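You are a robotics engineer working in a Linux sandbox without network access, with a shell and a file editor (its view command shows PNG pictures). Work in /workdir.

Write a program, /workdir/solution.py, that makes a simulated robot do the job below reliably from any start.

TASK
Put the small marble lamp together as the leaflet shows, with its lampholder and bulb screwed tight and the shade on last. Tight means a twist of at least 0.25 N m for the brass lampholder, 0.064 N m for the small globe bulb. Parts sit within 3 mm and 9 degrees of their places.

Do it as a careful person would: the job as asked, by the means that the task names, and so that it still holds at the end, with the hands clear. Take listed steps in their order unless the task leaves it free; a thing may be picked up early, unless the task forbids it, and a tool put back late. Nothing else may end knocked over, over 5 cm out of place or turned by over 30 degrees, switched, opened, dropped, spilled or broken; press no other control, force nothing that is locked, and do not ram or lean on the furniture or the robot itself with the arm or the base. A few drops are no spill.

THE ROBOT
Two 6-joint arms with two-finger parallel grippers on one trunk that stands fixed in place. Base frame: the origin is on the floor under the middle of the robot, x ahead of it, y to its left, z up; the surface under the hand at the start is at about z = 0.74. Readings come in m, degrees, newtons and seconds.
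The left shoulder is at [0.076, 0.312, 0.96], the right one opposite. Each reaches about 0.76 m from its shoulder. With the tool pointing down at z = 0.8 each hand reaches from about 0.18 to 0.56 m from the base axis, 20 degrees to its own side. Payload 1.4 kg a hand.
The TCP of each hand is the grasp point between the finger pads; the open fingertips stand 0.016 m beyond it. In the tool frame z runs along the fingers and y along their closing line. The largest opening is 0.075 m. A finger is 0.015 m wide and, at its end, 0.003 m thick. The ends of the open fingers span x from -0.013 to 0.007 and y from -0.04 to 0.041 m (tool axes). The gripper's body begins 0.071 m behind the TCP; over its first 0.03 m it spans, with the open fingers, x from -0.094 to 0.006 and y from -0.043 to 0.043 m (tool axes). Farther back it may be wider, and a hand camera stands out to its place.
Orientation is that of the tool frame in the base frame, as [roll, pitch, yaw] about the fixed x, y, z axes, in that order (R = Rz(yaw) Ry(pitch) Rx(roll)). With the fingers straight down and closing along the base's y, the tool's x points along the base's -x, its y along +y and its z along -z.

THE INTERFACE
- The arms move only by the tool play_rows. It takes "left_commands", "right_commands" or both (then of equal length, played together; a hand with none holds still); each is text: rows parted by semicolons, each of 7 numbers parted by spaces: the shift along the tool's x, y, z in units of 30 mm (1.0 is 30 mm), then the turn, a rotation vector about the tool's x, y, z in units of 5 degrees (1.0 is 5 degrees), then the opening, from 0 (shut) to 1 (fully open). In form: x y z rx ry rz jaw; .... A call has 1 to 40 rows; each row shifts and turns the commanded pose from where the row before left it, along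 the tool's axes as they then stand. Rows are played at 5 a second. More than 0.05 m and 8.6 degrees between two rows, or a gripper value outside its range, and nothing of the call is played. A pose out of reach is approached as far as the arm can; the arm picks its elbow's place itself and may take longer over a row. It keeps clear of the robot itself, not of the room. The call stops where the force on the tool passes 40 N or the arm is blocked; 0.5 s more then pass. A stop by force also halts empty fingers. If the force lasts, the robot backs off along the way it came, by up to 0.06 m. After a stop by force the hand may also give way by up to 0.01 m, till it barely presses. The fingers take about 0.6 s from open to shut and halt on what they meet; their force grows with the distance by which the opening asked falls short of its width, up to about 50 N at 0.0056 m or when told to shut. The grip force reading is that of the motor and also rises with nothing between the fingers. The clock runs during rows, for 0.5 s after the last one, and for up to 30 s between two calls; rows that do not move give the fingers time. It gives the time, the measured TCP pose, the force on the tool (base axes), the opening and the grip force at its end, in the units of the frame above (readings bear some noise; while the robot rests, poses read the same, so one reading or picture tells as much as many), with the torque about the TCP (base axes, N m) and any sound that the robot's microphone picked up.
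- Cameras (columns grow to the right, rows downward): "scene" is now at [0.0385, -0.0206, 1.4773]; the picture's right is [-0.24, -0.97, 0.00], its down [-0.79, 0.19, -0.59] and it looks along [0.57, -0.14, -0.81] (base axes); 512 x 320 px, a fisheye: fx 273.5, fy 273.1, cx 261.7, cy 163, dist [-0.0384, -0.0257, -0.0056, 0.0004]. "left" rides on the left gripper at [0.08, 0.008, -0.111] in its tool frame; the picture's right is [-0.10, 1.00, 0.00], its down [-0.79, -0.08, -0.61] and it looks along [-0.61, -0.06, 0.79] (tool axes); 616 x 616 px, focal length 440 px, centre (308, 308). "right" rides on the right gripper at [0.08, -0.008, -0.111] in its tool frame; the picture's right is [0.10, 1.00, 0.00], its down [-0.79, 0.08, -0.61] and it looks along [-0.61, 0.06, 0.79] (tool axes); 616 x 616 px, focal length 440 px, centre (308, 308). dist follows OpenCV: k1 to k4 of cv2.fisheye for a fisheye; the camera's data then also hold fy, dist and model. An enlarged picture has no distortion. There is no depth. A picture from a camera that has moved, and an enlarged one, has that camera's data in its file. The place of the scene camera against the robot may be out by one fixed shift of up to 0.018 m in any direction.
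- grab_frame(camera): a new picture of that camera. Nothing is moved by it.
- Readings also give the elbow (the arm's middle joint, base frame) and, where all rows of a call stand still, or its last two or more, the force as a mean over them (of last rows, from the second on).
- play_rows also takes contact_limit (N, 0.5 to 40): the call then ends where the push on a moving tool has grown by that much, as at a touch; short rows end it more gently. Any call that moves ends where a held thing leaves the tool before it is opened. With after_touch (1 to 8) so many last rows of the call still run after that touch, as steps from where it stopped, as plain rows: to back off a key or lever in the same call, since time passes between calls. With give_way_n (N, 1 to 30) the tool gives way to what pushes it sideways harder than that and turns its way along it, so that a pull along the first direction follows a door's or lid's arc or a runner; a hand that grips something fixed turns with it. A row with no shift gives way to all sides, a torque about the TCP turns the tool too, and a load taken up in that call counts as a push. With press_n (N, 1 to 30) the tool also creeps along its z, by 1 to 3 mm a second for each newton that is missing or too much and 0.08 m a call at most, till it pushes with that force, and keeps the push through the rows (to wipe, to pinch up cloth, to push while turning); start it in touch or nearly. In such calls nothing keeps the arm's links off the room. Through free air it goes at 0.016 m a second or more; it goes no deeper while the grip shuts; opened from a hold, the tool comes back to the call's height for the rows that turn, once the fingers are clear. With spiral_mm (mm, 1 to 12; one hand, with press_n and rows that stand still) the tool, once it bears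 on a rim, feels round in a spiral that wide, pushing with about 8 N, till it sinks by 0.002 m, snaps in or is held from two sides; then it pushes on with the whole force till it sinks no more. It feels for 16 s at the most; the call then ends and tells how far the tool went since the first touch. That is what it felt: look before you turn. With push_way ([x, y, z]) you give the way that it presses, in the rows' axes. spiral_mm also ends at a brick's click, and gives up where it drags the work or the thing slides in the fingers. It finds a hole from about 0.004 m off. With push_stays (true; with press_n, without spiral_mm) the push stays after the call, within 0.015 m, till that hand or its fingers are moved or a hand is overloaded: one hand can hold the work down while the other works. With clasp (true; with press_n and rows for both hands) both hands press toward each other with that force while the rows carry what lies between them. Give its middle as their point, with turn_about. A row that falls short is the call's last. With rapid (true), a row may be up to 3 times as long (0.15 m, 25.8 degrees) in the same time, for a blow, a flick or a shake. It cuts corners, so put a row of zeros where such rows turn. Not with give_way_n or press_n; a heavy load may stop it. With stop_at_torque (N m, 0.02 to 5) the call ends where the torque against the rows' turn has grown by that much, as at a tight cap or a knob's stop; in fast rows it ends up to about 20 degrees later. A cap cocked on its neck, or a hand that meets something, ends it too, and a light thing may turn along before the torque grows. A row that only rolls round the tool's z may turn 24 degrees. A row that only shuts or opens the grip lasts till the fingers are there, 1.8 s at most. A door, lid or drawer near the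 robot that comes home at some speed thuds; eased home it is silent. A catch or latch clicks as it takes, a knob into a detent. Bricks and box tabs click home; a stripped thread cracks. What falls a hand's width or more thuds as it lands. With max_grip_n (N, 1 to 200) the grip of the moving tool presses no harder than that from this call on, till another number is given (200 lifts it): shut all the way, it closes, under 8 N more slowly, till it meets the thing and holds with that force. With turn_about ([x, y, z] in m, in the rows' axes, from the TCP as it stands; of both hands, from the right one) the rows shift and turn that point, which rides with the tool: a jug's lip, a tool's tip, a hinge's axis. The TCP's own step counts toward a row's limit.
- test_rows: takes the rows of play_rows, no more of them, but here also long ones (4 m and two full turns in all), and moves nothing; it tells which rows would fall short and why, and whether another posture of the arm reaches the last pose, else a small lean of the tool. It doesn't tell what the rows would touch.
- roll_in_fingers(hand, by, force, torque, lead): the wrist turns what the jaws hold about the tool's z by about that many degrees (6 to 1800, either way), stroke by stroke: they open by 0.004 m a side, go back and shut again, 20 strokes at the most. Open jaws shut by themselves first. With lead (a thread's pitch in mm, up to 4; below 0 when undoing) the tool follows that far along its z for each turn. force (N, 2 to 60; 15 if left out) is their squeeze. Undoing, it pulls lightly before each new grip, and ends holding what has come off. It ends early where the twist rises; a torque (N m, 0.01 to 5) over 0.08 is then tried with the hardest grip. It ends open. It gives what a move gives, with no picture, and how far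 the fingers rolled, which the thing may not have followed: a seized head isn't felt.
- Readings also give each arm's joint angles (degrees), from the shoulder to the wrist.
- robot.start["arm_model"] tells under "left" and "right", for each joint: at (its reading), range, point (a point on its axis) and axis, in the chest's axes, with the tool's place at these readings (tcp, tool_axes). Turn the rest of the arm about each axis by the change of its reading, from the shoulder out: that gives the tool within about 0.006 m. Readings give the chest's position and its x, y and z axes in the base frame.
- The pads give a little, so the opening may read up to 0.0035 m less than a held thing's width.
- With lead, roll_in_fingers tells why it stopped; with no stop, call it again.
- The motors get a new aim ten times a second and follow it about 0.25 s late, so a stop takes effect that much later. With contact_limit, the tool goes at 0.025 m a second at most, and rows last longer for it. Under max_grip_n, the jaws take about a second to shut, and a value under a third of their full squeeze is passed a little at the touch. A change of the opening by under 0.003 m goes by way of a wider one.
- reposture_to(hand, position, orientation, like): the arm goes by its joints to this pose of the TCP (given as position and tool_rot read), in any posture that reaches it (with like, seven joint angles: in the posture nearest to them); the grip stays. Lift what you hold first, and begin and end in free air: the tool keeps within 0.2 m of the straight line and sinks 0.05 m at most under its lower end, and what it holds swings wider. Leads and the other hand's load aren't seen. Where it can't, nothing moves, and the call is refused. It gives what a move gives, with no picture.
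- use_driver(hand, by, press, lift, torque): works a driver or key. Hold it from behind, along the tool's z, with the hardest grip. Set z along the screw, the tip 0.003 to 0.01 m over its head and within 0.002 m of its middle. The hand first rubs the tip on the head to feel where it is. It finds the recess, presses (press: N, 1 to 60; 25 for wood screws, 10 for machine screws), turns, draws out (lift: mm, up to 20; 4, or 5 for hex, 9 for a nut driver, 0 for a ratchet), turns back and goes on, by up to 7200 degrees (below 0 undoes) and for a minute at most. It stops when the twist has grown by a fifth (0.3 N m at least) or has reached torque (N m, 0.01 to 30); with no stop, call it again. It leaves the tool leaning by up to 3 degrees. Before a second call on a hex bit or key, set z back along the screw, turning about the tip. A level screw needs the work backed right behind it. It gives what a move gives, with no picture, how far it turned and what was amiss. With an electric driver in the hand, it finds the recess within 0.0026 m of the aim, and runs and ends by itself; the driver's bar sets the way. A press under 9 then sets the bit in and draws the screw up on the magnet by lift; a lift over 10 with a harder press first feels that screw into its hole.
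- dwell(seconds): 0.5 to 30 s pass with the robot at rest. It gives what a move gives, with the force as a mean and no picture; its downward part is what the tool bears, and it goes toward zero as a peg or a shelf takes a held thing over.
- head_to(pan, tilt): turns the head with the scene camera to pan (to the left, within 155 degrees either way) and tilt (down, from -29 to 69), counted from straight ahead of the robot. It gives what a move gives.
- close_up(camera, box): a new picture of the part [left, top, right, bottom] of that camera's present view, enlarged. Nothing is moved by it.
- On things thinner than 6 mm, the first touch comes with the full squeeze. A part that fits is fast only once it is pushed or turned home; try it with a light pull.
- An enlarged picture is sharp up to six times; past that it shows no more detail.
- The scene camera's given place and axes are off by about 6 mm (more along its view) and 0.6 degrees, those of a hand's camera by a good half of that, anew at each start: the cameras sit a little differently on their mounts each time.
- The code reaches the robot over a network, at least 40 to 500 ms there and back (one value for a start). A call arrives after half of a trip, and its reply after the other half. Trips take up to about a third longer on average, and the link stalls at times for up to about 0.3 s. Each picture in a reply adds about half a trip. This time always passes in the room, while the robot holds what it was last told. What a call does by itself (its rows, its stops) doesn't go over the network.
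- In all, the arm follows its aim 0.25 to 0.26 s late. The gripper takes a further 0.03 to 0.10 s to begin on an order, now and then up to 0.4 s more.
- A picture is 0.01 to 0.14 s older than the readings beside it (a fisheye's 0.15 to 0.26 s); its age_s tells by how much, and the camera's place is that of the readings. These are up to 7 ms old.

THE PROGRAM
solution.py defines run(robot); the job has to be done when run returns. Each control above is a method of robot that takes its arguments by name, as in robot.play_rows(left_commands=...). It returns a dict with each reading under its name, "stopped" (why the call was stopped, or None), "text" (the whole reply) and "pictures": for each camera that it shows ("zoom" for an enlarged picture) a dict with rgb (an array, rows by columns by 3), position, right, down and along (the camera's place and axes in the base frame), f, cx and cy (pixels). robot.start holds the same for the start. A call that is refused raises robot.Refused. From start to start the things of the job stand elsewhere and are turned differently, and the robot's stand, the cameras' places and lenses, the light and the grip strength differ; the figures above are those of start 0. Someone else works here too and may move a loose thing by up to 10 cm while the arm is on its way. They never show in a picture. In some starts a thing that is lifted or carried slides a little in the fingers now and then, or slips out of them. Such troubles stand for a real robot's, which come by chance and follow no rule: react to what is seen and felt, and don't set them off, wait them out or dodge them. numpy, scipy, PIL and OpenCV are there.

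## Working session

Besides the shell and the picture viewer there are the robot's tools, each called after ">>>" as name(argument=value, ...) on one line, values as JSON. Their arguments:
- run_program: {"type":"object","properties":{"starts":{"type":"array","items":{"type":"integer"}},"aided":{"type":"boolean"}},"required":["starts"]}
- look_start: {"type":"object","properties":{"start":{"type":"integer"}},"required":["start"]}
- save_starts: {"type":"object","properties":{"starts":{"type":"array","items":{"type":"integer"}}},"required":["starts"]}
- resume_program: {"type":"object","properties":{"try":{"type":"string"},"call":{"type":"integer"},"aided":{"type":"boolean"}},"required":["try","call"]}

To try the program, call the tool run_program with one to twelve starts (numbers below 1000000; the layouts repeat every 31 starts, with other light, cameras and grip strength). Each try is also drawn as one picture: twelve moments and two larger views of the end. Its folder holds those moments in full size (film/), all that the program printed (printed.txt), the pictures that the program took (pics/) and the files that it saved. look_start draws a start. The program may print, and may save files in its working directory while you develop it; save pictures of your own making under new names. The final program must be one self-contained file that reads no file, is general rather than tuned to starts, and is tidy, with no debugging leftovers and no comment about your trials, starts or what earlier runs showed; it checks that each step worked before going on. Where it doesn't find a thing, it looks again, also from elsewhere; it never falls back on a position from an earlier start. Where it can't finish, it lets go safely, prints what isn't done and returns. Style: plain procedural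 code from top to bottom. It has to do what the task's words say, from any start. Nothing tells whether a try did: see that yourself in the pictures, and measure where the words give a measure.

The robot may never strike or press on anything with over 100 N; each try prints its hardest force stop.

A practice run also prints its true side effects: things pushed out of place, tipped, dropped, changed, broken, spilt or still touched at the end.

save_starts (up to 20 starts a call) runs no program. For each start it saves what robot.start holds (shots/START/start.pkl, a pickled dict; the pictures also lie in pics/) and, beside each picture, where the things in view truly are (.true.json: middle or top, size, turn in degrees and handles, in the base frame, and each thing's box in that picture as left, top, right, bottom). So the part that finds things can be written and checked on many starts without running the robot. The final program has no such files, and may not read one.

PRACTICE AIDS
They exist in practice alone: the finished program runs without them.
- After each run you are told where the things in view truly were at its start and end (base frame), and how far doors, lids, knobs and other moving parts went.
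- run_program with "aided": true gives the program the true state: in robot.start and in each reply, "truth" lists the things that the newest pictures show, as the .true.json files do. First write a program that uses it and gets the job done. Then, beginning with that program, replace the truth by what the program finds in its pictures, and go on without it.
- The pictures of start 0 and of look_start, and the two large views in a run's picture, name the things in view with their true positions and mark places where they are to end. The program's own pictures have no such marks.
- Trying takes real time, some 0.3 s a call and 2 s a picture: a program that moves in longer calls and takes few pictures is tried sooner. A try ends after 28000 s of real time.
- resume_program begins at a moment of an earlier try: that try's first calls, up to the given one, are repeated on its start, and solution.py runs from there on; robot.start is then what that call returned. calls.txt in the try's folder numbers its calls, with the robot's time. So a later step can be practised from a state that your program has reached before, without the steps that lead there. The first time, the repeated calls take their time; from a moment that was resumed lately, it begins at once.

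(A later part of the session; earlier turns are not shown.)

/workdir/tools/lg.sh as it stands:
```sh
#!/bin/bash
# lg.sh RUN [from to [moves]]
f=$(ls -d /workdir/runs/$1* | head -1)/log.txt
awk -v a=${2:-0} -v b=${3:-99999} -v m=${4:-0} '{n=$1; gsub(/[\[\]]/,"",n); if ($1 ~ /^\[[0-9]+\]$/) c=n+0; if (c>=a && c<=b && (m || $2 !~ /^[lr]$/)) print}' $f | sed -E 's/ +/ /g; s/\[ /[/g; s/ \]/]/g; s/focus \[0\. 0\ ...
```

>>> run_program(starts=[4,9,13], aided=true)

```text
start 4: the program ran to its end; ended at 254 s after 211 calls; force stops 0; side effects: lamp slice is still touched; picture: runs/014_start4/film.png
truly, at the start (base frame, m): tall marble taper middle [0.346, 0.06, 0.77], turned 69.0 degrees; brass band middle [0.44, 0.265, 0.757], turned -90.0 degrees; brass band middle [0.44, 0.195, 0.757], turned -90.0 degrees; brass band middle [0.44, 0.125, 0.757], turned -90.0 degrees; green marble block middle [0.328, 0.244, 0.747], turned -40.0 degrees; green marble block middle [0.303, 0.17, 0.747], turned -29.0 degrees; flared marble block middle [0.281, -0.31, 0.765], turned -69.0 degrees; small linen lampshade middle [0.434, -0.281, 0.785], turned -32.0 degrees; brass lampholder middle [0.263, -0.217, 0.759], turned 64.0 degrees; small globe bulb middle [0.53, -0.455, 0.772], turned -118.0 degrees; marble lamp foot middle [0.355, -0.08, 0.835], turned -90.0 degrees; leaflet middle [0.67, 0.019, 0.873], turned -87.0 degrees
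truly, at the end (base frame, m): tall marble taper middle [0.355, -0.08, 0.794], turned 0.0 degrees; brass band middle [0.355, -0.08, 0.826], turned 180.0 degrees; brass band middle [0.44, 0.195, 0.757], turned -90.0 degrees; brass band middle [0.355, -0.08, 0.845], turned 180.0 degrees; green marble block middle [0.355, -0.08, 0.836], turned 180.0 degrees; green marble block middle [0.299, 0.171, 0.983], turned -29.0 degrees; flared marble block middle [0.281, -0.31, 0.765], turned -69.0 degrees; small linen lampshade middle [0.434, -0.281, 0.785], turned -32.0 degrees; brass lampholder middle [0.263, -0.217, 0.759], turned 64.0 degrees; small globe bulb middle [0.53, -0.455, 0.772], turned -118.0 degrees; marble lamp foot middle [0.355, -0.08, 0.835], turned -90.0 degrees; leaflet middle [0.67, 0.019, 0.873], turned -87.0 degrees
Traceback (most recent call last):
  File "solution.py", line 1345, in _
    try: f(Spy(robot))
         ~^^^^^^^^^^^^
  File "solution.py", line 1254, in run
    fit_part(w, w["done"])
    ~~~~~~~~^^^^^^^^^^^^^^
  File "solution.py", line 1221, in fit_part
    travel(w, arm, tool_for(w, arm, yaw, entry_height(step) + 0.022))
    ~~~~~~^^^^^^^^^^^^^^^^^^^^^^^^^^^^^^^^^^^^^^^^^^^^^^^^^^^^^^^^^^^
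  File "solution.py", line 844, in travel
    move(w, arm, aims + aims[-1:])
    ~~~~^^^^^^^^^^^^^^^^^^^^^^^^^^
  File "solution.py", line 724, in move
    raise RuntimeError(f"the {arm['name']} arm stopped: {stop}")
RuntimeError: the left arm stopped: out of reach

start 9: the program ran to its end; ended at 410 s after 361 calls; force stops 0; side effects: none; picture: runs/014_start9/film.png
truly, at the start (base frame, m): tall marble taper middle [0.345, 0.124, 0.77], turned -117.0 degrees; brass band middle [0.54, 0.315, 0.757], turned -90.0 degrees; brass band middle [0.54, 0.245, 0.757], turned -90.0 degrees; brass band middle [0.54, 0.175, 0.757], turned -90.0 degrees; green marble block middle [0.455, 0.266, 0.747], turned -163.0 degrees; green marble block middle [0.395, 0.402, 0.747], turned -165.0 degrees; flared marble block middle [0.342, 0.034, 0.765], turned 6.0 degrees; small linen lampshade middle [0.588, -0.354, 0.785], turned -151.0 degrees; brass lampholder middle [0.319, -0.074, 0.759], turned -84.0 degrees; small globe bulb middle [0.343, -0.29, 0.772], turned -163.0 degrees; marble lamp foot middle [0.455, -0.03, 0.835], turned -90.0 degrees
truly, at the end (base frame, m): tall marble taper middle [0.455, -0.03, 0.794], turned 180.0 degrees; brass band middle [0.455, -0.03, 0.864], turned -180.0 degrees; brass band middle [0.455, -0.031, 0.845], turned -180.0 degrees; brass band middle [0.455, -0.03, 0.826], turned 180.0 degrees; green marble block middle [0.455, -0.03, 0.855], turned -179.0 degrees; green marble block middle [0.455, -0.03, 0.836], turned 90.0 degrees; flared marble block middle [0.455, -0.03, 0.892], turned 0.0 degrees; small linen lampshade middle [0.588, -0.354, 0.785], turned -151.0 degrees; brass lampholder middle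 [0.319, -0.074, 0.759], turned -84.0 degrees; small globe bulb middle [0.343, -0.29, 0.772], turned -163.0 degrees; marble lamp foot middle [0.455, -0.03, 0.835], turned -90.0 degrees; leaflet middle [0.764, 0.036, 0.873], turned -98.0 degrees

start 13: the program ran to its end; ended at 444 s after 304 calls; force stops 0; side effects: none; picture: runs/014_start13/film.png
truly, at the start (base frame, m): tall marble taper middle [0.609, -0.007, 0.77], turned -150.0 degrees; brass band middle [0.54, 0.315, 0.757], turned -90.0 degrees; brass band middle [0.54, 0.245, 0.757], turned -90.0 degrees; brass band middle [0.54, 0.175, 0.757], turned -90.0 degrees; green marble block middle [0.284, 0.158, 0.747], turned -2.0 degrees; green marble block middle [0.357, 0.355, 0.747], turned 179.0 degrees; flared marble block middle [0.413, -0.268, 0.765], turned -94.0 degrees; small linen lampshade middle [0.549, -0.297, 0.785], turned -86.0 degrees; brass lampholder middle [0.314, 0.047, 0.759], turned -127.0 degrees; small globe bulb middle [0.556, -0.171, 0.772], turned 69.0 degrees
truly, at the end (base frame, m): tall marble taper middle [0.455, -0.03, 0.794], turned -180.0 degrees; brass band middle [0.455, -0.03, 0.864], turned -179.0 degrees; brass band middle [0.455, -0.03, 0.845], turned -180.0 degrees; brass band middle [0.455, -0.03, 0.826], turned -180.0 degrees; green marble block middle [0.455, -0.03, 0.855], turned 0.0 degrees; green marble block middle [0.455, -0.03, 0.836], turned 0.0 degrees; flared marble block middle [0.413, -0.268, 0.765], turned -94.0 degrees; small linen lampshade middle [0.549, -0.297, 0.785], turned -86.0 degrees; brass lampholder middle [0.314, 0.047, 0.759], turned -127.0 degrees; small globe bulb middle [0.556, -0.171,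 0.772], turned 69.0 degrees; marble lamp foot middle [0.455, -0.03, 0.835], turned -90.0 degrees; leaflet middle [0.788, -0.131, 0.873], turned -93.0 degrees
Traceback (most recent call last):
  File "solution.py", line 1345, in _
    try: f(Spy(robot))
         ~^^^^^^^^^^^^
  File "solution.py", line 1254, in run
    fit_part(w, w["done"])
    ~~~~~~~~^^^^^^^^^^^^^^
  File "solution.py", line 1219, in fit_part
    pick(w, arm, part, choice["pick"])
    ~~~~^^^^^^^^^^^^^^^^^^^^^^^^^^^^^^
  File "solution.py", line 1165, in pick
    travel(w, arm, raised(part["T"] @ grasp, hover_height(kind)))
    ~~~~~~^^^^^^^^^^^^^^^^^^^^^^^^^^^^^^^^^^^^^^^^^^^^^^^^^^^^^^^
  File "solution.py", line 843, in travel
    aims = [reading_for(arm, T) for T in route(w, arm, goal)]
                                         ~~~~~^^^^^^^^^^^^^^
  File "solution.py", line 838, in route
    raise RuntimeError(f"the {hand} arm has no free way")
RuntimeError: the left arm has no free way
```

```bash
cd /workdir; tail -qn1 runs/014*/log.txt; tools/lg.sh 014_start9 34 | grep -v fingers | cut -c1-175 | head -48; tools/lg.sh 014_start9 60 100 1 | grep -E "^\S+ [lr] " | cut -c1-150 | awk 'NR%2==0'; tools/lg.sh 014_start4 209 211 1 | grep -v "^ " | cut -c1-400; tools/lg.sh 014_start13 300 304 1 | grep -v "^ "| cut -c1-200; ls runs/014_start9/*.pkl
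```

```text
[304] real 461 cpu 24
[211] real 271 cpu 19
[361] real 462 cpu 27
[39] look left foot True [foot 0.52/63 0.91/187 taper 0.85/154 0.87/121] tool [-0.5 3.2 -2.3 0.1 0.1 0.2] focus [-0. -0. 0. 0.] TRUE yaw -90.0 tilt 0 z [0.74 0.931] diff [-9.7
[39] held [444.6 -29.8 951.6] yaw -89.6 lean 0.3 in hand [-0.6 0.7 -0.1 -0.4 -0.1 0.1] to lamp [-0.7 2.9 211.6] TRUE yaw -180.0 tilt 1 z [0.95 1.011] diff [-9.3 -2.7 1.6]
[47] look left foot True [foot 0.63/59 0.97/172 taper 0.80/154 0.86/127] tool [-0.7 -0.4 -0.3 0. -0.1 -0.] focus [-0. -0. 0. 0.] TRUE yaw -90.0 tilt 0 z [0.74 0.931] diff [-9.
[47] held [444.7 -32.2 935.6] yaw -90.0 lean 0.3 in hand [0.1 0.5 -0.3 0. -0.1 0.1] to lamp [-0.5 0.4 195.6] TRUE yaw 180.0 tilt 1 z [0.933 0.994] diff [-10.2 -2.3 1.6]
[50] look left foot True [foot 0.67/60 0.95/173 taper 0.82/154 0.84/127] tool [0.1 -0. -0. -0. -0. -0.] focus [-0. -0. 0. 0.] TRUE yaw -90.0 tilt 0 z [0.74 0.931] diff [-9.7 -
[50] held [445.2 -32.7 937.9] yaw -90.2 lean 0.1 in hand [0. -0.3 0.4 0.1 0.1 -0.2] to lamp [-0.1 0. 197.9] TRUE yaw 180.0 tilt 1 z [0.936 0.997] diff [-9.8 -2.7 1.9]
[69] left 0.001999780365001036
[72] look left taper True [taper 0.95/147] tool [0. 0.1 -0.6 0.2 0.2 0.3] focus [-0.5 -1.2 0.4 -0.7] TRUE yaw 180.0 tilt 0 z [0.764 0.824] diff [-10.3 -3.9 0.4]
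[75] look left band True [band 0.73/115 band 0.78/130] tool [-0.5 -0.8 -0.5 -0.1 0.5 0.1] focus [0.2 0.1 -0. -0.7] TRUE yaw -90.0 tilt 0 z [0.755 0.76] diff [-8.6 -1.8 0.5]
[79] look left band True [band 0.95/86 band 0.77/115] tool [-0.1 0.2 -0.3 0. -0.1 -0.] focus [-0.1 -0.1 -0.2 -0.] TRUE yaw -90.0 tilt 0 z [0.755 0.76] diff [-8.7 -1.9 0.3]
[88] look left foot True [foot 0.78/106 0.77/319 band 0.88/93 0.77/47] tool [-0.7 1. -1.1 -0.2 0.2 0.] focus [-0. -0. 0. 0.] TRUE yaw -90.0 tilt 0 z [0.74 0.931] diff [-9.7 -2
[88] held [444. -32.3 952.3] yaw -89.6 lean 2.8 in hand [-1.1 0.3 1.5 -0.5 3.4 0.1] to lamp [-1.3 0.3 212.3] TRUE yaw 180.0 tilt 0 z [0.952 0.958] diff [-9.1 -2.5 -0.2]
[92] look left foot True [foot 0.71/122 0.79/299 band 0.82/93 0.85/47] tool [0. 0.9 0.3 -0.1 -0.1 0.1] focus [-0. -0. 0. 0.] TRUE yaw -90.0 tilt 0 z [0.74 0.931] diff [-9.7 -2
[92] held [445.5 -33. 938.9] yaw -89.9 lean 1.3 in hand [-0.1 0.4 1.2 0.6 -0.4 -0.9] to lamp [0.2 -0.4 198.9] TRUE yaw 179.0 tilt 3 z [0.938 0.945] diff [-8.5 -3. -0.6]
[98] look left foot True [foot 0.82/121 0.78/302 band 0.83/94 0.83/46] tool [1. 0.3 -0.1 0.1 -0.1 0.1] focus [-0. -0. 0. 0.] TRUE yaw -90.0 tilt 0 z [0.74 0.931] diff [-9.7 -2
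[98] held [445.8 -30.8 940.4] yaw -90.6 lean 1.5 in hand [0.8 -0.3 -2.4 -0.2 -0.8 1.] to lamp [0.6 1.9 200.4] TRUE yaw 179.0 tilt 3 z [0.938 0.946] diff [-9.2 -2.8 0.9]
[105] look left foot True [foot 0.83/121 0.80/298 band 0.87/68 0.78/46] tool [0.3 0.5 -0. -0. 0. 0.1] focus [-0. -0. 0. 0.] TRUE yaw -90.0 tilt 0 z [0.74 0.931] diff [-9.7 -2.
[105] held [446.5 -33.8 938.1] yaw -89.8 lean 4.3 in hand [-1.2 0.3 2.2 -0.1 4.3 0.1] to lamp [1.2 -1.1 198.1] TRUE yaw 180.0 tilt 2 z [0.938 0.944] diff [-8.5 -3. -0.4]
[111] look left foot True [foot 0.78/122 0.77/303 band 0.78/93 0.75/60] tool [-1.1 0.3 -0.6 -0.1 0.1 0.] focus [-0. -0. 0. 0.] TRUE yaw -90.0 tilt 0 z [0.74 0.931] diff [-9.7 
[111] held [444.1 -32.8 939.] yaw -90.4 lean 4.7 in hand [0.3 -0.3 0.3 0.5 -4.5 0.2] to lamp [-1.2 -0.1 199.] TRUE yaw 179.0 tilt 6 z [0.937 0.946] diff [-8.9 -2.6 0.5]
[135] left 0.0010455356488006107
[138] look left band True [band 0.85/78] tool [0.2 -0.7 -0.4 -0.3 -0.2 -0.] focus [-0.2 -0.9 0.2 -0.2] TRUE yaw 180.0 tilt 0 z [0.824 0.829] diff [-9.9 -3.6 0.7]
[141] look left green True [green 0.77/123 green 0.96/24] tool [0.7 -0.9 1.4 -0.4 -0.2 -0.] focus [0.3 -0.1 0. -0.2] TRUE yaw -165.0 tilt 0 z [0.74 0.754] diff [-9.9 -1.7 0.]
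[145] look left green True [green 0.88/114 green 0.95/22] tool [-0.3 -0.3 0.1 -0.1 -0. 0.1] focus [0.7 0.2 0. -0.1] TRUE yaw -165.0 tilt 0 z [0.74 0.754] diff [-9.3 -1.5 0.1]
[153] look left foot True [foot 0.76/106 0.76/357 green 0.83/106 0.84/44] tool [-0. 0.8 -0.1 0. -0.1 0.2] focus [-0. -0. 0. 0.] TRUE yaw -90.0 tilt 0 z [0.74 0.931] diff [-9.7
[153] held [446.9 -29.9 949.9] yaw -89.2 lean 2.4 in hand [0.3 0.3 0.3 -0.4 2.1 -0.] to lamp [1.6 2.7 209.9] TRUE yaw 91.0 tilt 1 z [0.948 0.963] diff [-10.1 -2.2 0.9]
[158] look left foot True [foot 0.84/110 0.78/339 green 0.93/107 0.89/44] tool [-0.8 -0.2 -0. -0. 0.1 0.1] focus [-0. -0. 0. 0.] TRUE yaw -90.0 tilt 0 z [0.74 0.931] diff [-9.
[158] held [443.9 -33.2 939.8] yaw -90.1 lean 1.5 in hand [-0.5 -0.2 0.2 0.3 -1.1 -0.1] to lamp [-1.3 -0.5 199.8] TRUE yaw 90.0 tilt 2 z [0.938 0.953] diff [-9. -2. 0.8]
[166] look left foot True [foot 0.73/113 0.81/335 green 0.93/107 0.95/37] tool [1.1 0.3 -0.2 -0. -0.1 0.1] focus [-0. -0. 0. 0.] TRUE yaw -90.0 tilt 0 z [0.74 0.931] diff [-9.
[166] held [446.6 -30.8 938.] yaw -90.1 lean 0.4 in hand [0.7 0.1 -1. -0.2 0.1 0.1] to lamp [1.3 1.8 198.] TRUE yaw 90.0 tilt 1 z [0.937 0.951] diff [-9.5 -2.8 1.]
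[169] look left foot True [foot 0.84/114 0.79/337 green 0.91/107 0.93/40] tool [0.1 0.2 -0.1 0. 0. 0.1] focus [-0. -0. 0. 0.] TRUE yaw -90.0 tilt 0 z [0.74 0.931] diff [-9.7 -
[169] held [445. -32.6 938.1] yaw -89.9 lean 0.1 in hand [-0. -0.1 0.1 -0. -0.2 0.] to lamp [-0.3 0. 198.1] TRUE yaw 90.0 tilt 1 z [0.937 0.951] diff [-10. -2.6 1.1]
[184] left 0.0018200354567500243
[187] look left green True [green 0.92/100] tool [-0.1 0.7 -0.9 -0.4 -0. -0.1] focus [0.6 0.2 -0.1 0.1] TRUE yaw 90.0 tilt 0 z [0.829 0.843] diff [-9.1 -2.5 -0.1]
[190] look left band True [band 0.79/106 band 0.71/146] tool [1.1 -0.4 -0. -0.1 -0. 0.1] focus [-0.5 0. -0.1 -1.5] TRUE yaw -90.0 tilt 0 z [0.755 0.76] diff [-9.5 -1.9 0.4]
[194] look left band True [band 0.80/97 band 0.79/126] tool [-0.2 -0.5 0.2 0.1 0.1 0.] focus [-0.2 0.2 -0.1 -0.3] TRUE yaw -90.0 tilt 0 z [0.755 0.76] diff [-9.6 -1.7 0.4]
[200] look left foot True [foot 0.74/175 0.84/387 band 0.95/100 0.71/35] tool [-0.1 0.2 -1.1 0. 0.1 -0.] focus [-0. -0. 0. 0.] TRUE yaw -90.0 tilt 0 z [0.74 0.931] diff [-9.7 
[200] held [444.5 -31.4 948.3] yaw -89.9 lean 1.6 in hand [-0.9 0.1 0.7 0.3 1.2 -0.] to lamp [-0.7 1.3 208.3] TRUE yaw -180.0 tilt 1 z [0.947 0.953] diff [-9.4 -2.4 0.8]
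[207] look left foot True [foot 0.78/192 0.83/372 band 0.93/100 0.64/41] tool [-0.5 -0.6 0.4 0.1 0. -0.] focus [-0. -0. 0. 0.] TRUE yaw -90.0 tilt 0 z [0.74 0.931] diff [-9.7 
[207] held [444.8 -33.8 938.7] yaw -90.0 lean 0.3 in hand [-0.5 -0.1 0.5 0.3 0. 0.1] to lamp [-0.5 -1.1 198.7] TRUE yaw -180.0 tilt 1 z [0.937 0.943] diff [-9.2 -1.7 1.2]
[224] left 0.0016410820516687963
[227] look left band True [band 0.94/83] tool [0.3 1.5 -0.4 -0.5 -0.1 -0.2] focus [0.3 -1. 0.1 -0.] TRUE yaw 180.0 tilt 0 z [0.843 0.848] diff [-9.4 -3.7 0.6]
[230] look left green True [green 0.79/124] tool [0.5 -0.3 1.4 -0.1 0.1 0.] focus [-0.2 -0.2 0. 0.1] TRUE yaw -163.0 tilt 0 z [0.74 0.754] diff [-10.1 -2.5 0.]
[234] look left green True [green 0.92/118] tool [-0.2 0.3 0.2 -0.1 -0. 0.1] focus [-0. -0.6 0. -0.1] TRUE yaw -163.0 tilt 0 z [0.74 0.754] diff [-10.1 -3.1 0.1]
[240] look left foot True [foot 0.74/148 0.81/389 green 0.96/109 0.76/38] tool [0.1 0.8 -1.3 0.1 0. 0.] focus [-0. -0. 0. 0.] TRUE yaw -90.0 tilt 0 z [0.74 0.931] diff [-9.7 -
[240] held [441.8 -32.3 945.5] yaw -0.2 lean 1.6 in hand [-1. -0.8 -0.7 0.1 0.8 0.] to lamp [-3.5 0.4 205.5] TRUE yaw -180.0 tilt 1 z [0.944 0.959] diff [-10.1 -2.4 0.5]
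[248] look left foot True [foot 0.71/158 0.80/385 green 0.95/111 0.77/39] tool [-0.6 -0.6 0.6 -0.1 -0.1 0.] focus [-0. -0. 0. 0.] TRUE yaw -90.0 tilt 0 z [0.74 0.931] diff [-9
[248] held [444.5 -33.6 940.2] yaw -0.1 lean 0.2 in hand [0. -0.3 0.6 0.2 0. 0.] to lamp [-0.7 -0.9 200.2] TRUE yaw 180.0 tilt 1 z [0.939 0.954] diff [-9.5 -2.6 0.2]
[61] l t98 n2 true [444.8 -22.1 937.3] yaw -90.6 lag [-0.5 -0.5 4. -0.2 0.2 0.] F [-0.5 0.6 1.2] T [0.09 -0. -0.01] Tz 0.0 o 39.3 g 45.2 
[63] l t100 n2 true [444.4 -23.3 893.3] yaw -90.6 lag [-1.1 -1.6 3.9 -0.2 0.1 -0.] F [-0.7 -0. 1.] T [0.12 -0.06 0.09] Tz -0.04 o 39.3 g 45.2 
[65] l t102 n2 true [445.3 -22.1 848.7] yaw -90.5 lag [-0.2 -0.3 3.2 -0.1 0.2 0.1] F [-0.6 0.5 1.1] T [0.08 -0.04 0.04] Tz 0.0 o 39.3 g 44.8 
[67] l t104 n1 true [445.5 -22.7 824.4] yaw -90.7 lag [-0. -0.9 3.5 -0.1 0.2 -0.1] F [-0.5 0.6 1.3] T [0.13 -0.01 -0.06] Tz -0.01 o 39.3 g 44.4 
[69] l t105 n1 true [445.5 -22.9 823.6] yaw -90.7 lag [0. -1. 8.5 -0.2 0.2 -0.1] F [-1.3 1.5 3.] T [0.26 -0.06 -0.05] Tz -0.05 o 39.3 g 45.0 
[71] l t107 n2 true [444.4 -23. 823.9] yaw -90.7 lag [-0.5 0.2 -0.2 0.1 0.2 -0.] F [-0.1 0.2 0.1] T [0.02 0.02 -0.04] Tz -0.02 o 62.4 g 0.1 
[74] l t116 n24 true [521.7 171.3 808.] yaw 0.6 lag [0.8 -1.4 2.9 -0.4 0. -0.4] F [-0.9 0.4 1.4] T [-0.1 0.12 -0.09] Tz 0.07 o 60.4 g 0.2 
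[77] l t118 n1 true [520.7 173.1 776.7] yaw 0.5 lag [0.6 -2. 1.7 -0.4 0. -0.] F [-0.6 -0.3 0.8] T [-0.02 0.08 0.04] Tz 0.03 o 60.4 g 0.1 
[80] l t120 n1 true [520. 173.3 765.6] yaw 0.4 lag [-1.3 -1.6 0.9 -0.2 0. 0.1] F [-1.3 -0.4 1.2] T [0.03 -0.04 0.11] Tz -0.03 o 60.4 g 0.1 
[82] l t121 n1 true [522.4 172.9 766.9] yaw 0.0 lag [1. -2.1 1.8 -0.1 -0.1 -0.1] F [-0.5 -0.5 0.7] T [0.08 0.05 0.08] Tz 0.03 o 60.4 g 0.0 
[84] l t124 n2 true [520.3 173.3 765.3] yaw 0.1 lag [-0. -1.8 0.7 -0.2 -0.1 -0.2] F [-0.3 -0.3 0.3] T [0.01 -0.01 0.01] Tz 0.0 o 37.2 g 27.4 {max_grip
[86] l t133 n32 true [444.4 -21.1 964.6] yaw -90.2 lag [-1.1 0.4 0.8 -0.3 -0.1 0.2] F [-0.2 -0.2 0.] T [-0.12 -0.09 0.18] Tz 0.03 o 37.2 g 27.3 
[90] l t135 n1 true [445.2 -20.1 949.7] yaw -90.6 lag [-1.2 -0. 3.1 0.2 -0.1 0.1] F [-0.7 0.1 0.7] T [0.12 -0.1 0.11] Tz -0.01 o 37.2 g 27.2 
[94] l t137 n1 true [445.7 -17.6 949.] yaw -90.6 lag [0.1 1.1 -2. -0. 0.7 0.2] F [0.4 0.3 -0.2] T [-0.1 0.11 -0.04] Tz 0.06 o 37.2 g 27.5 
[96] l t139 n1 true [444.6 -19.5 950.6] yaw -90.9 lag [-0.2 0.1 -2. -0.1 0.5 -0.] F [0.4 0.1 -0.4] T [-0.08 0.1 -0.09] Tz -0.04 o 37.2 g 27.3 
[100] l t141 n1 true [445.6 -22.1 949.7] yaw -89.9 lag [0.9 0.4 3.3 -0.3 -0.1 0.1] F [-0. 0.6 0.9] T [0.01 0.02 -0.02] Tz -0.01 o 37.2 g 27.3 
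[209] l t250 n2 true [303.8 169.9 759.4] yaw -118.2 lag [-1.2 -0.5 -1.2 -0. -0.1 -0.3] F [-0.3 -0.7 -1.3] T [0.04 -0.06 -0.] Tz 0.0 o 35.4 g 27.2 {max_grip_n: 30}
[210] l t251 n3 true [301.8 169.5 797.] yaw -118.4 lag [-2.1 -0.3 -2.3 0.1 0.3 -0.1] F [-0.3 -0.9 -2.1] T [0.06 -0.03 0.03] Tz -0.03 o 35.4 g 26.2 
[211] !! play_rows None left hand out of reach approached as far as the arm can: row 13 row 13: joint 4 at its end 1 is at the shoulder; short by 0.004 m and 0.0 degrees
[211] l t254 n30 true [300.1 169.1 995.6] yaw -118.3 lag [0. 0. -0. 0. 0. 0.] F [-0. -0. 0.4] T [-0. -0. 0.] Tz -0.01 o 35.4 g 25.7 
[211] Traceback most recent call last:
RuntimeError: the left arm stopped: out of reach

[211] real 271 cpu 19
[300] l t438 n1 true [453.3 -27.8 873.1] yaw -89.3 lag [0.7 -1.3 8.8 -0.5 0.1 0.3] F [-1. 0.9 2.5] T [0.15 0.02 0.08] Tz 0.0 o 37.1 g 27.2 
[300] left 0.0012179622034653725
[301] l t440 n1 true [452.9 -27.5 873.5] yaw -89.3 lag [-0.5 0.4 0.2 0.1 0.2 -0.] F [-0.2 0.3 0.2] T [0.03 0.02 -0.03] Tz 0.0 o 37.1 g 27.6 
[302] l t441 n2 true [453.5 -28.6 874.] yaw -89.3 lag [0.6 -1.2 0.6 0. 0. 0.] F [0.1 -0.3 0.1] T [0.07 0.03 -0.] Tz -0.01 o 60.3 g 0.0 
[303] look left band True [band 0.89/95] tool [0.8 2.3 -0.3 -0.5 -0. -0.] focus [0.2 -0.6 0.1 0.5] TRUE yaw -179.0 tilt 0 z [0.862 0.867] diff [-1.3 -7.2 0.6]
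[304] l t444 n7 true [455. -25.5 961.3] yaw -89.2 lag [1.4 0.1 -4.4 0.2 0.4 0.1] F [0.8 -0.2 -1.] T [-0.04 0.11 -0.08] Tz 0.02 o 60.3 g 0.0 
[304] Traceback most recent call last:
RuntimeError: the left arm has no free way

[304] real 461 cpu 24
runs/014_start9/state_139_2.pkl
runs/014_start9/state_188_3.pkl
runs/014_start9/state_228_4.pkl
runs/014_start9/state_271_5.pkl
runs/014_start9/state_27_0.pkl
runs/014_start9/state_312_6.pkl
runs/014_start9/state_361_7.pkl
runs/014_start9/state_73_1.pkl
```

```bash
cd /workdir && ls && wc -l src/* && cat src/10_base.py src/20_shapes.py
```

```text
pics
runs
shots
solution.py
src
start0
tools
v
   82 src/10_base.py
   73 src/20_shapes.py
  195 src/30_vision.py
  137 src/35_find.py
  141 src/40_arm.py
  223 src/50_motion.py
  194 src/60_look.py
  106 src/70_plan.py
  105 src/80_job.py
   92 src/90_debug.py
   53 src/x0.py
  169 src/x1.py
 1570 total
"""Put the small marble lamp together with two soft arms, guided by model fits in the cameras' pictures.

Poses are 4 x 4 matrices in metres. A twist is [shift, rotation vector] about a given point.
The origin of a part is the middle of its underside.
"""
import cv2
import numpy as np
from scipy.spatial import ConvexHull
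from scipy.spatial.transform import Rotation

MM = 0.001
DEG = np.pi / 180
TABLE = 0.74
UP = np.array([0.0, 0.0, 1.0])
HANDS = ("left", "right")
SIDE = {"left": 1, "right": -1}
OTHER = {"left": "right", "right": "left"}


# ---------------------------------------------------------------- poses

def rot(vector):
    return cv2.Rodrigues(np.asarray(vector, float))[0]


def rotvec(R):
    return Rotation.from_matrix(R).as_rotvec()


def pose(p=(0, 0, 0), R=np.eye(3)):
    T = np.eye(4)
    T[:3, :3], T[:3, 3] = R, p
    return T


def upright(p, yaw=0.0):
    return pose(p, rot(UP * yaw))


def inv(T):
    return pose(-T[:3, :3].T @ T[:3, 3], T[:3, :3].T)


def apply(T, points):
    return np.asarray(points, float) @ T[:3, :3].T + T[:3, 3]


def raised(T, height):
    return pose(UP * height) @ T


def twisted(T, twist, about):
    R = rot(twist[3:])
    return pose(about + twist[:3] - R @ about, R) @ T


def twist_between(A, B, about):
    """The twist that takes pose A to pose B."""
    D = B @ inv(A)
    return np.r_[apply(D, about) - about, rotvec(D[:3, :3])]


def yaw_of(T):
    return np.arctan2(-T[0, 1], T[1, 1])


def lean_of(T):
    return np.arccos(np.clip(T[2, 2], -1, 1))


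def wrap(angle, period=2 * np.pi):
    return (angle + period / 2) % period - period / 2


def unit(v):
    return v / (np.linalg.norm(v, axis=-1, keepdims=True) + 1e-12)


def tool_axes(yaw, slant):
    """Fingers closing level, pointing toward the heading yaw, slanted away from straight down."""
    return rot(UP * yaw) @ np.diag([-1.0, 1.0, -1.0]) @ rot([0, -slant, 0])



# ---------------------------------------------------------------- shapes (given in millimetres)

def solid(points_mm, seen=True, hides=True):
    """A convex piece: its face planes, and its edges with the normals of the two faces at each."""
    points = np.asarray(points_mm, float) * MM
    hull = ConvexHull(points)
    normals = hull.equations[:, :3]
    edges = [[*points[np.delete(hull.simplices[i], k)], normals[i], normals[j]]
             for i, around in enumerate(hull.neighbors) for k, j in enumerate(around)
             if seen and i < j and normals[i] @ normals[j] < 0.99999]
    middle = (points.min(0) + points.max(0)) / 2
    return {"points": points, "planes": np.unique(hull.equations.round(7), axis=0), "hides": hides,
            "edges": np.array(edges).reshape(-1, 4, 3), "middle": middle,
            "radius": np.linalg.norm(points - middle, axis=1).max()}


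def square(*levels, **kind):
    """A piece of square section from (width, height) levels."""
    return solid([(a * w / 2, b * w / 2, z) for w, z in levels for a in (-1, 1) for b in (-1, 1)], **kind)


def turned(*levels, **kind):
    """A round piece from (diameter, height) levels."""
    angles = np.arange(32) * np.pi / 16
    return solid([(d / 2 * np.cos(a), d / 2 * np.sin(a), z) for d, z in levels for a in angles], **kind)


def box(xs, ys, zs, **kind):
    return solid([(x, y, z) for x in xs for y in ys for z in zs], **kind)


def mark(section, width, z):
    """The outline of a hole or ring on a level face."""
    return section((width, z), (width - 0.1, z + 0.01), hides=False)


def wire(*points_mm):
    """A line that shows from every side."""
    points = np.asarray(points_mm, float) * MM
    return {"points": points, "hides": False, "edges": np.array([[a, b, UP, -UP] for a, b in zip(points, points[1:])])}


def lifted(shape, height):
    return [solid((piece["points"] + UP * height) / MM, len(piece["edges"]) > 0, piece["hides"]) for piece in shape]


def block(below, above, height):
    return [square((below, 0), (above, height)), mark(square, 13.3, height), mark(square, 13.3, -0.01)]


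def shade_shape():
    wall = [solid([(r * np.cos(a), r * np.sin(a), z) for a in (k * np.pi / 8 - 0.02, (k + 1) * np.pi / 8 + 0.02)
                   for r in (72, 74.5) for z in (0, 89)], seen=False) for k in range(16)]
    return wall + [turned((150, 0), (150, 90), hides=False), mark(turned, 58, 3), mark(turned, 46, 3)]


SHAPES = {
    "foot": [square((130, 0), (130, 24)), square((12, 24), (12, 172), (9, 176)), turned((7.8, 176), (7.8, 190))],
    "taper": block(52, 36, 60),
    "band": block(38, 38, 5),
    "green": block(36, 36, 14),
    "flared": block(36, 50, 50),
    "holder": [turned((31, 0), (31, 19)), turned((56, 19), (56, 22)), turned((43, 22), (43, 38)),
               mark(turned, 15.3, 38)],
    "bulb": [turned((10, 0), (14, 2), (14, 15)),
             turned((17, 15), *[(40 * np.cos(a * DEG), 44 + 20 * np.sin(a * DEG)) for a in range(-24, 89, 14)])],
    "shade": shade_shape(),
    "ring": [turned((52, 0), (52, 15)), mark(turned, 15, 15)],
    "tray": [box((-35, 35), (-105, 105), (0, 5))] + [box((-25, 25), (y - 11, y + 11), (5, 15)) for y in (-70, 0, 70)],
    "leaflet": [solid([(x, y, z) for y in (-210, 210) for x, z in ((-96, 2), (40, 265), (96, 0))])],
}
```

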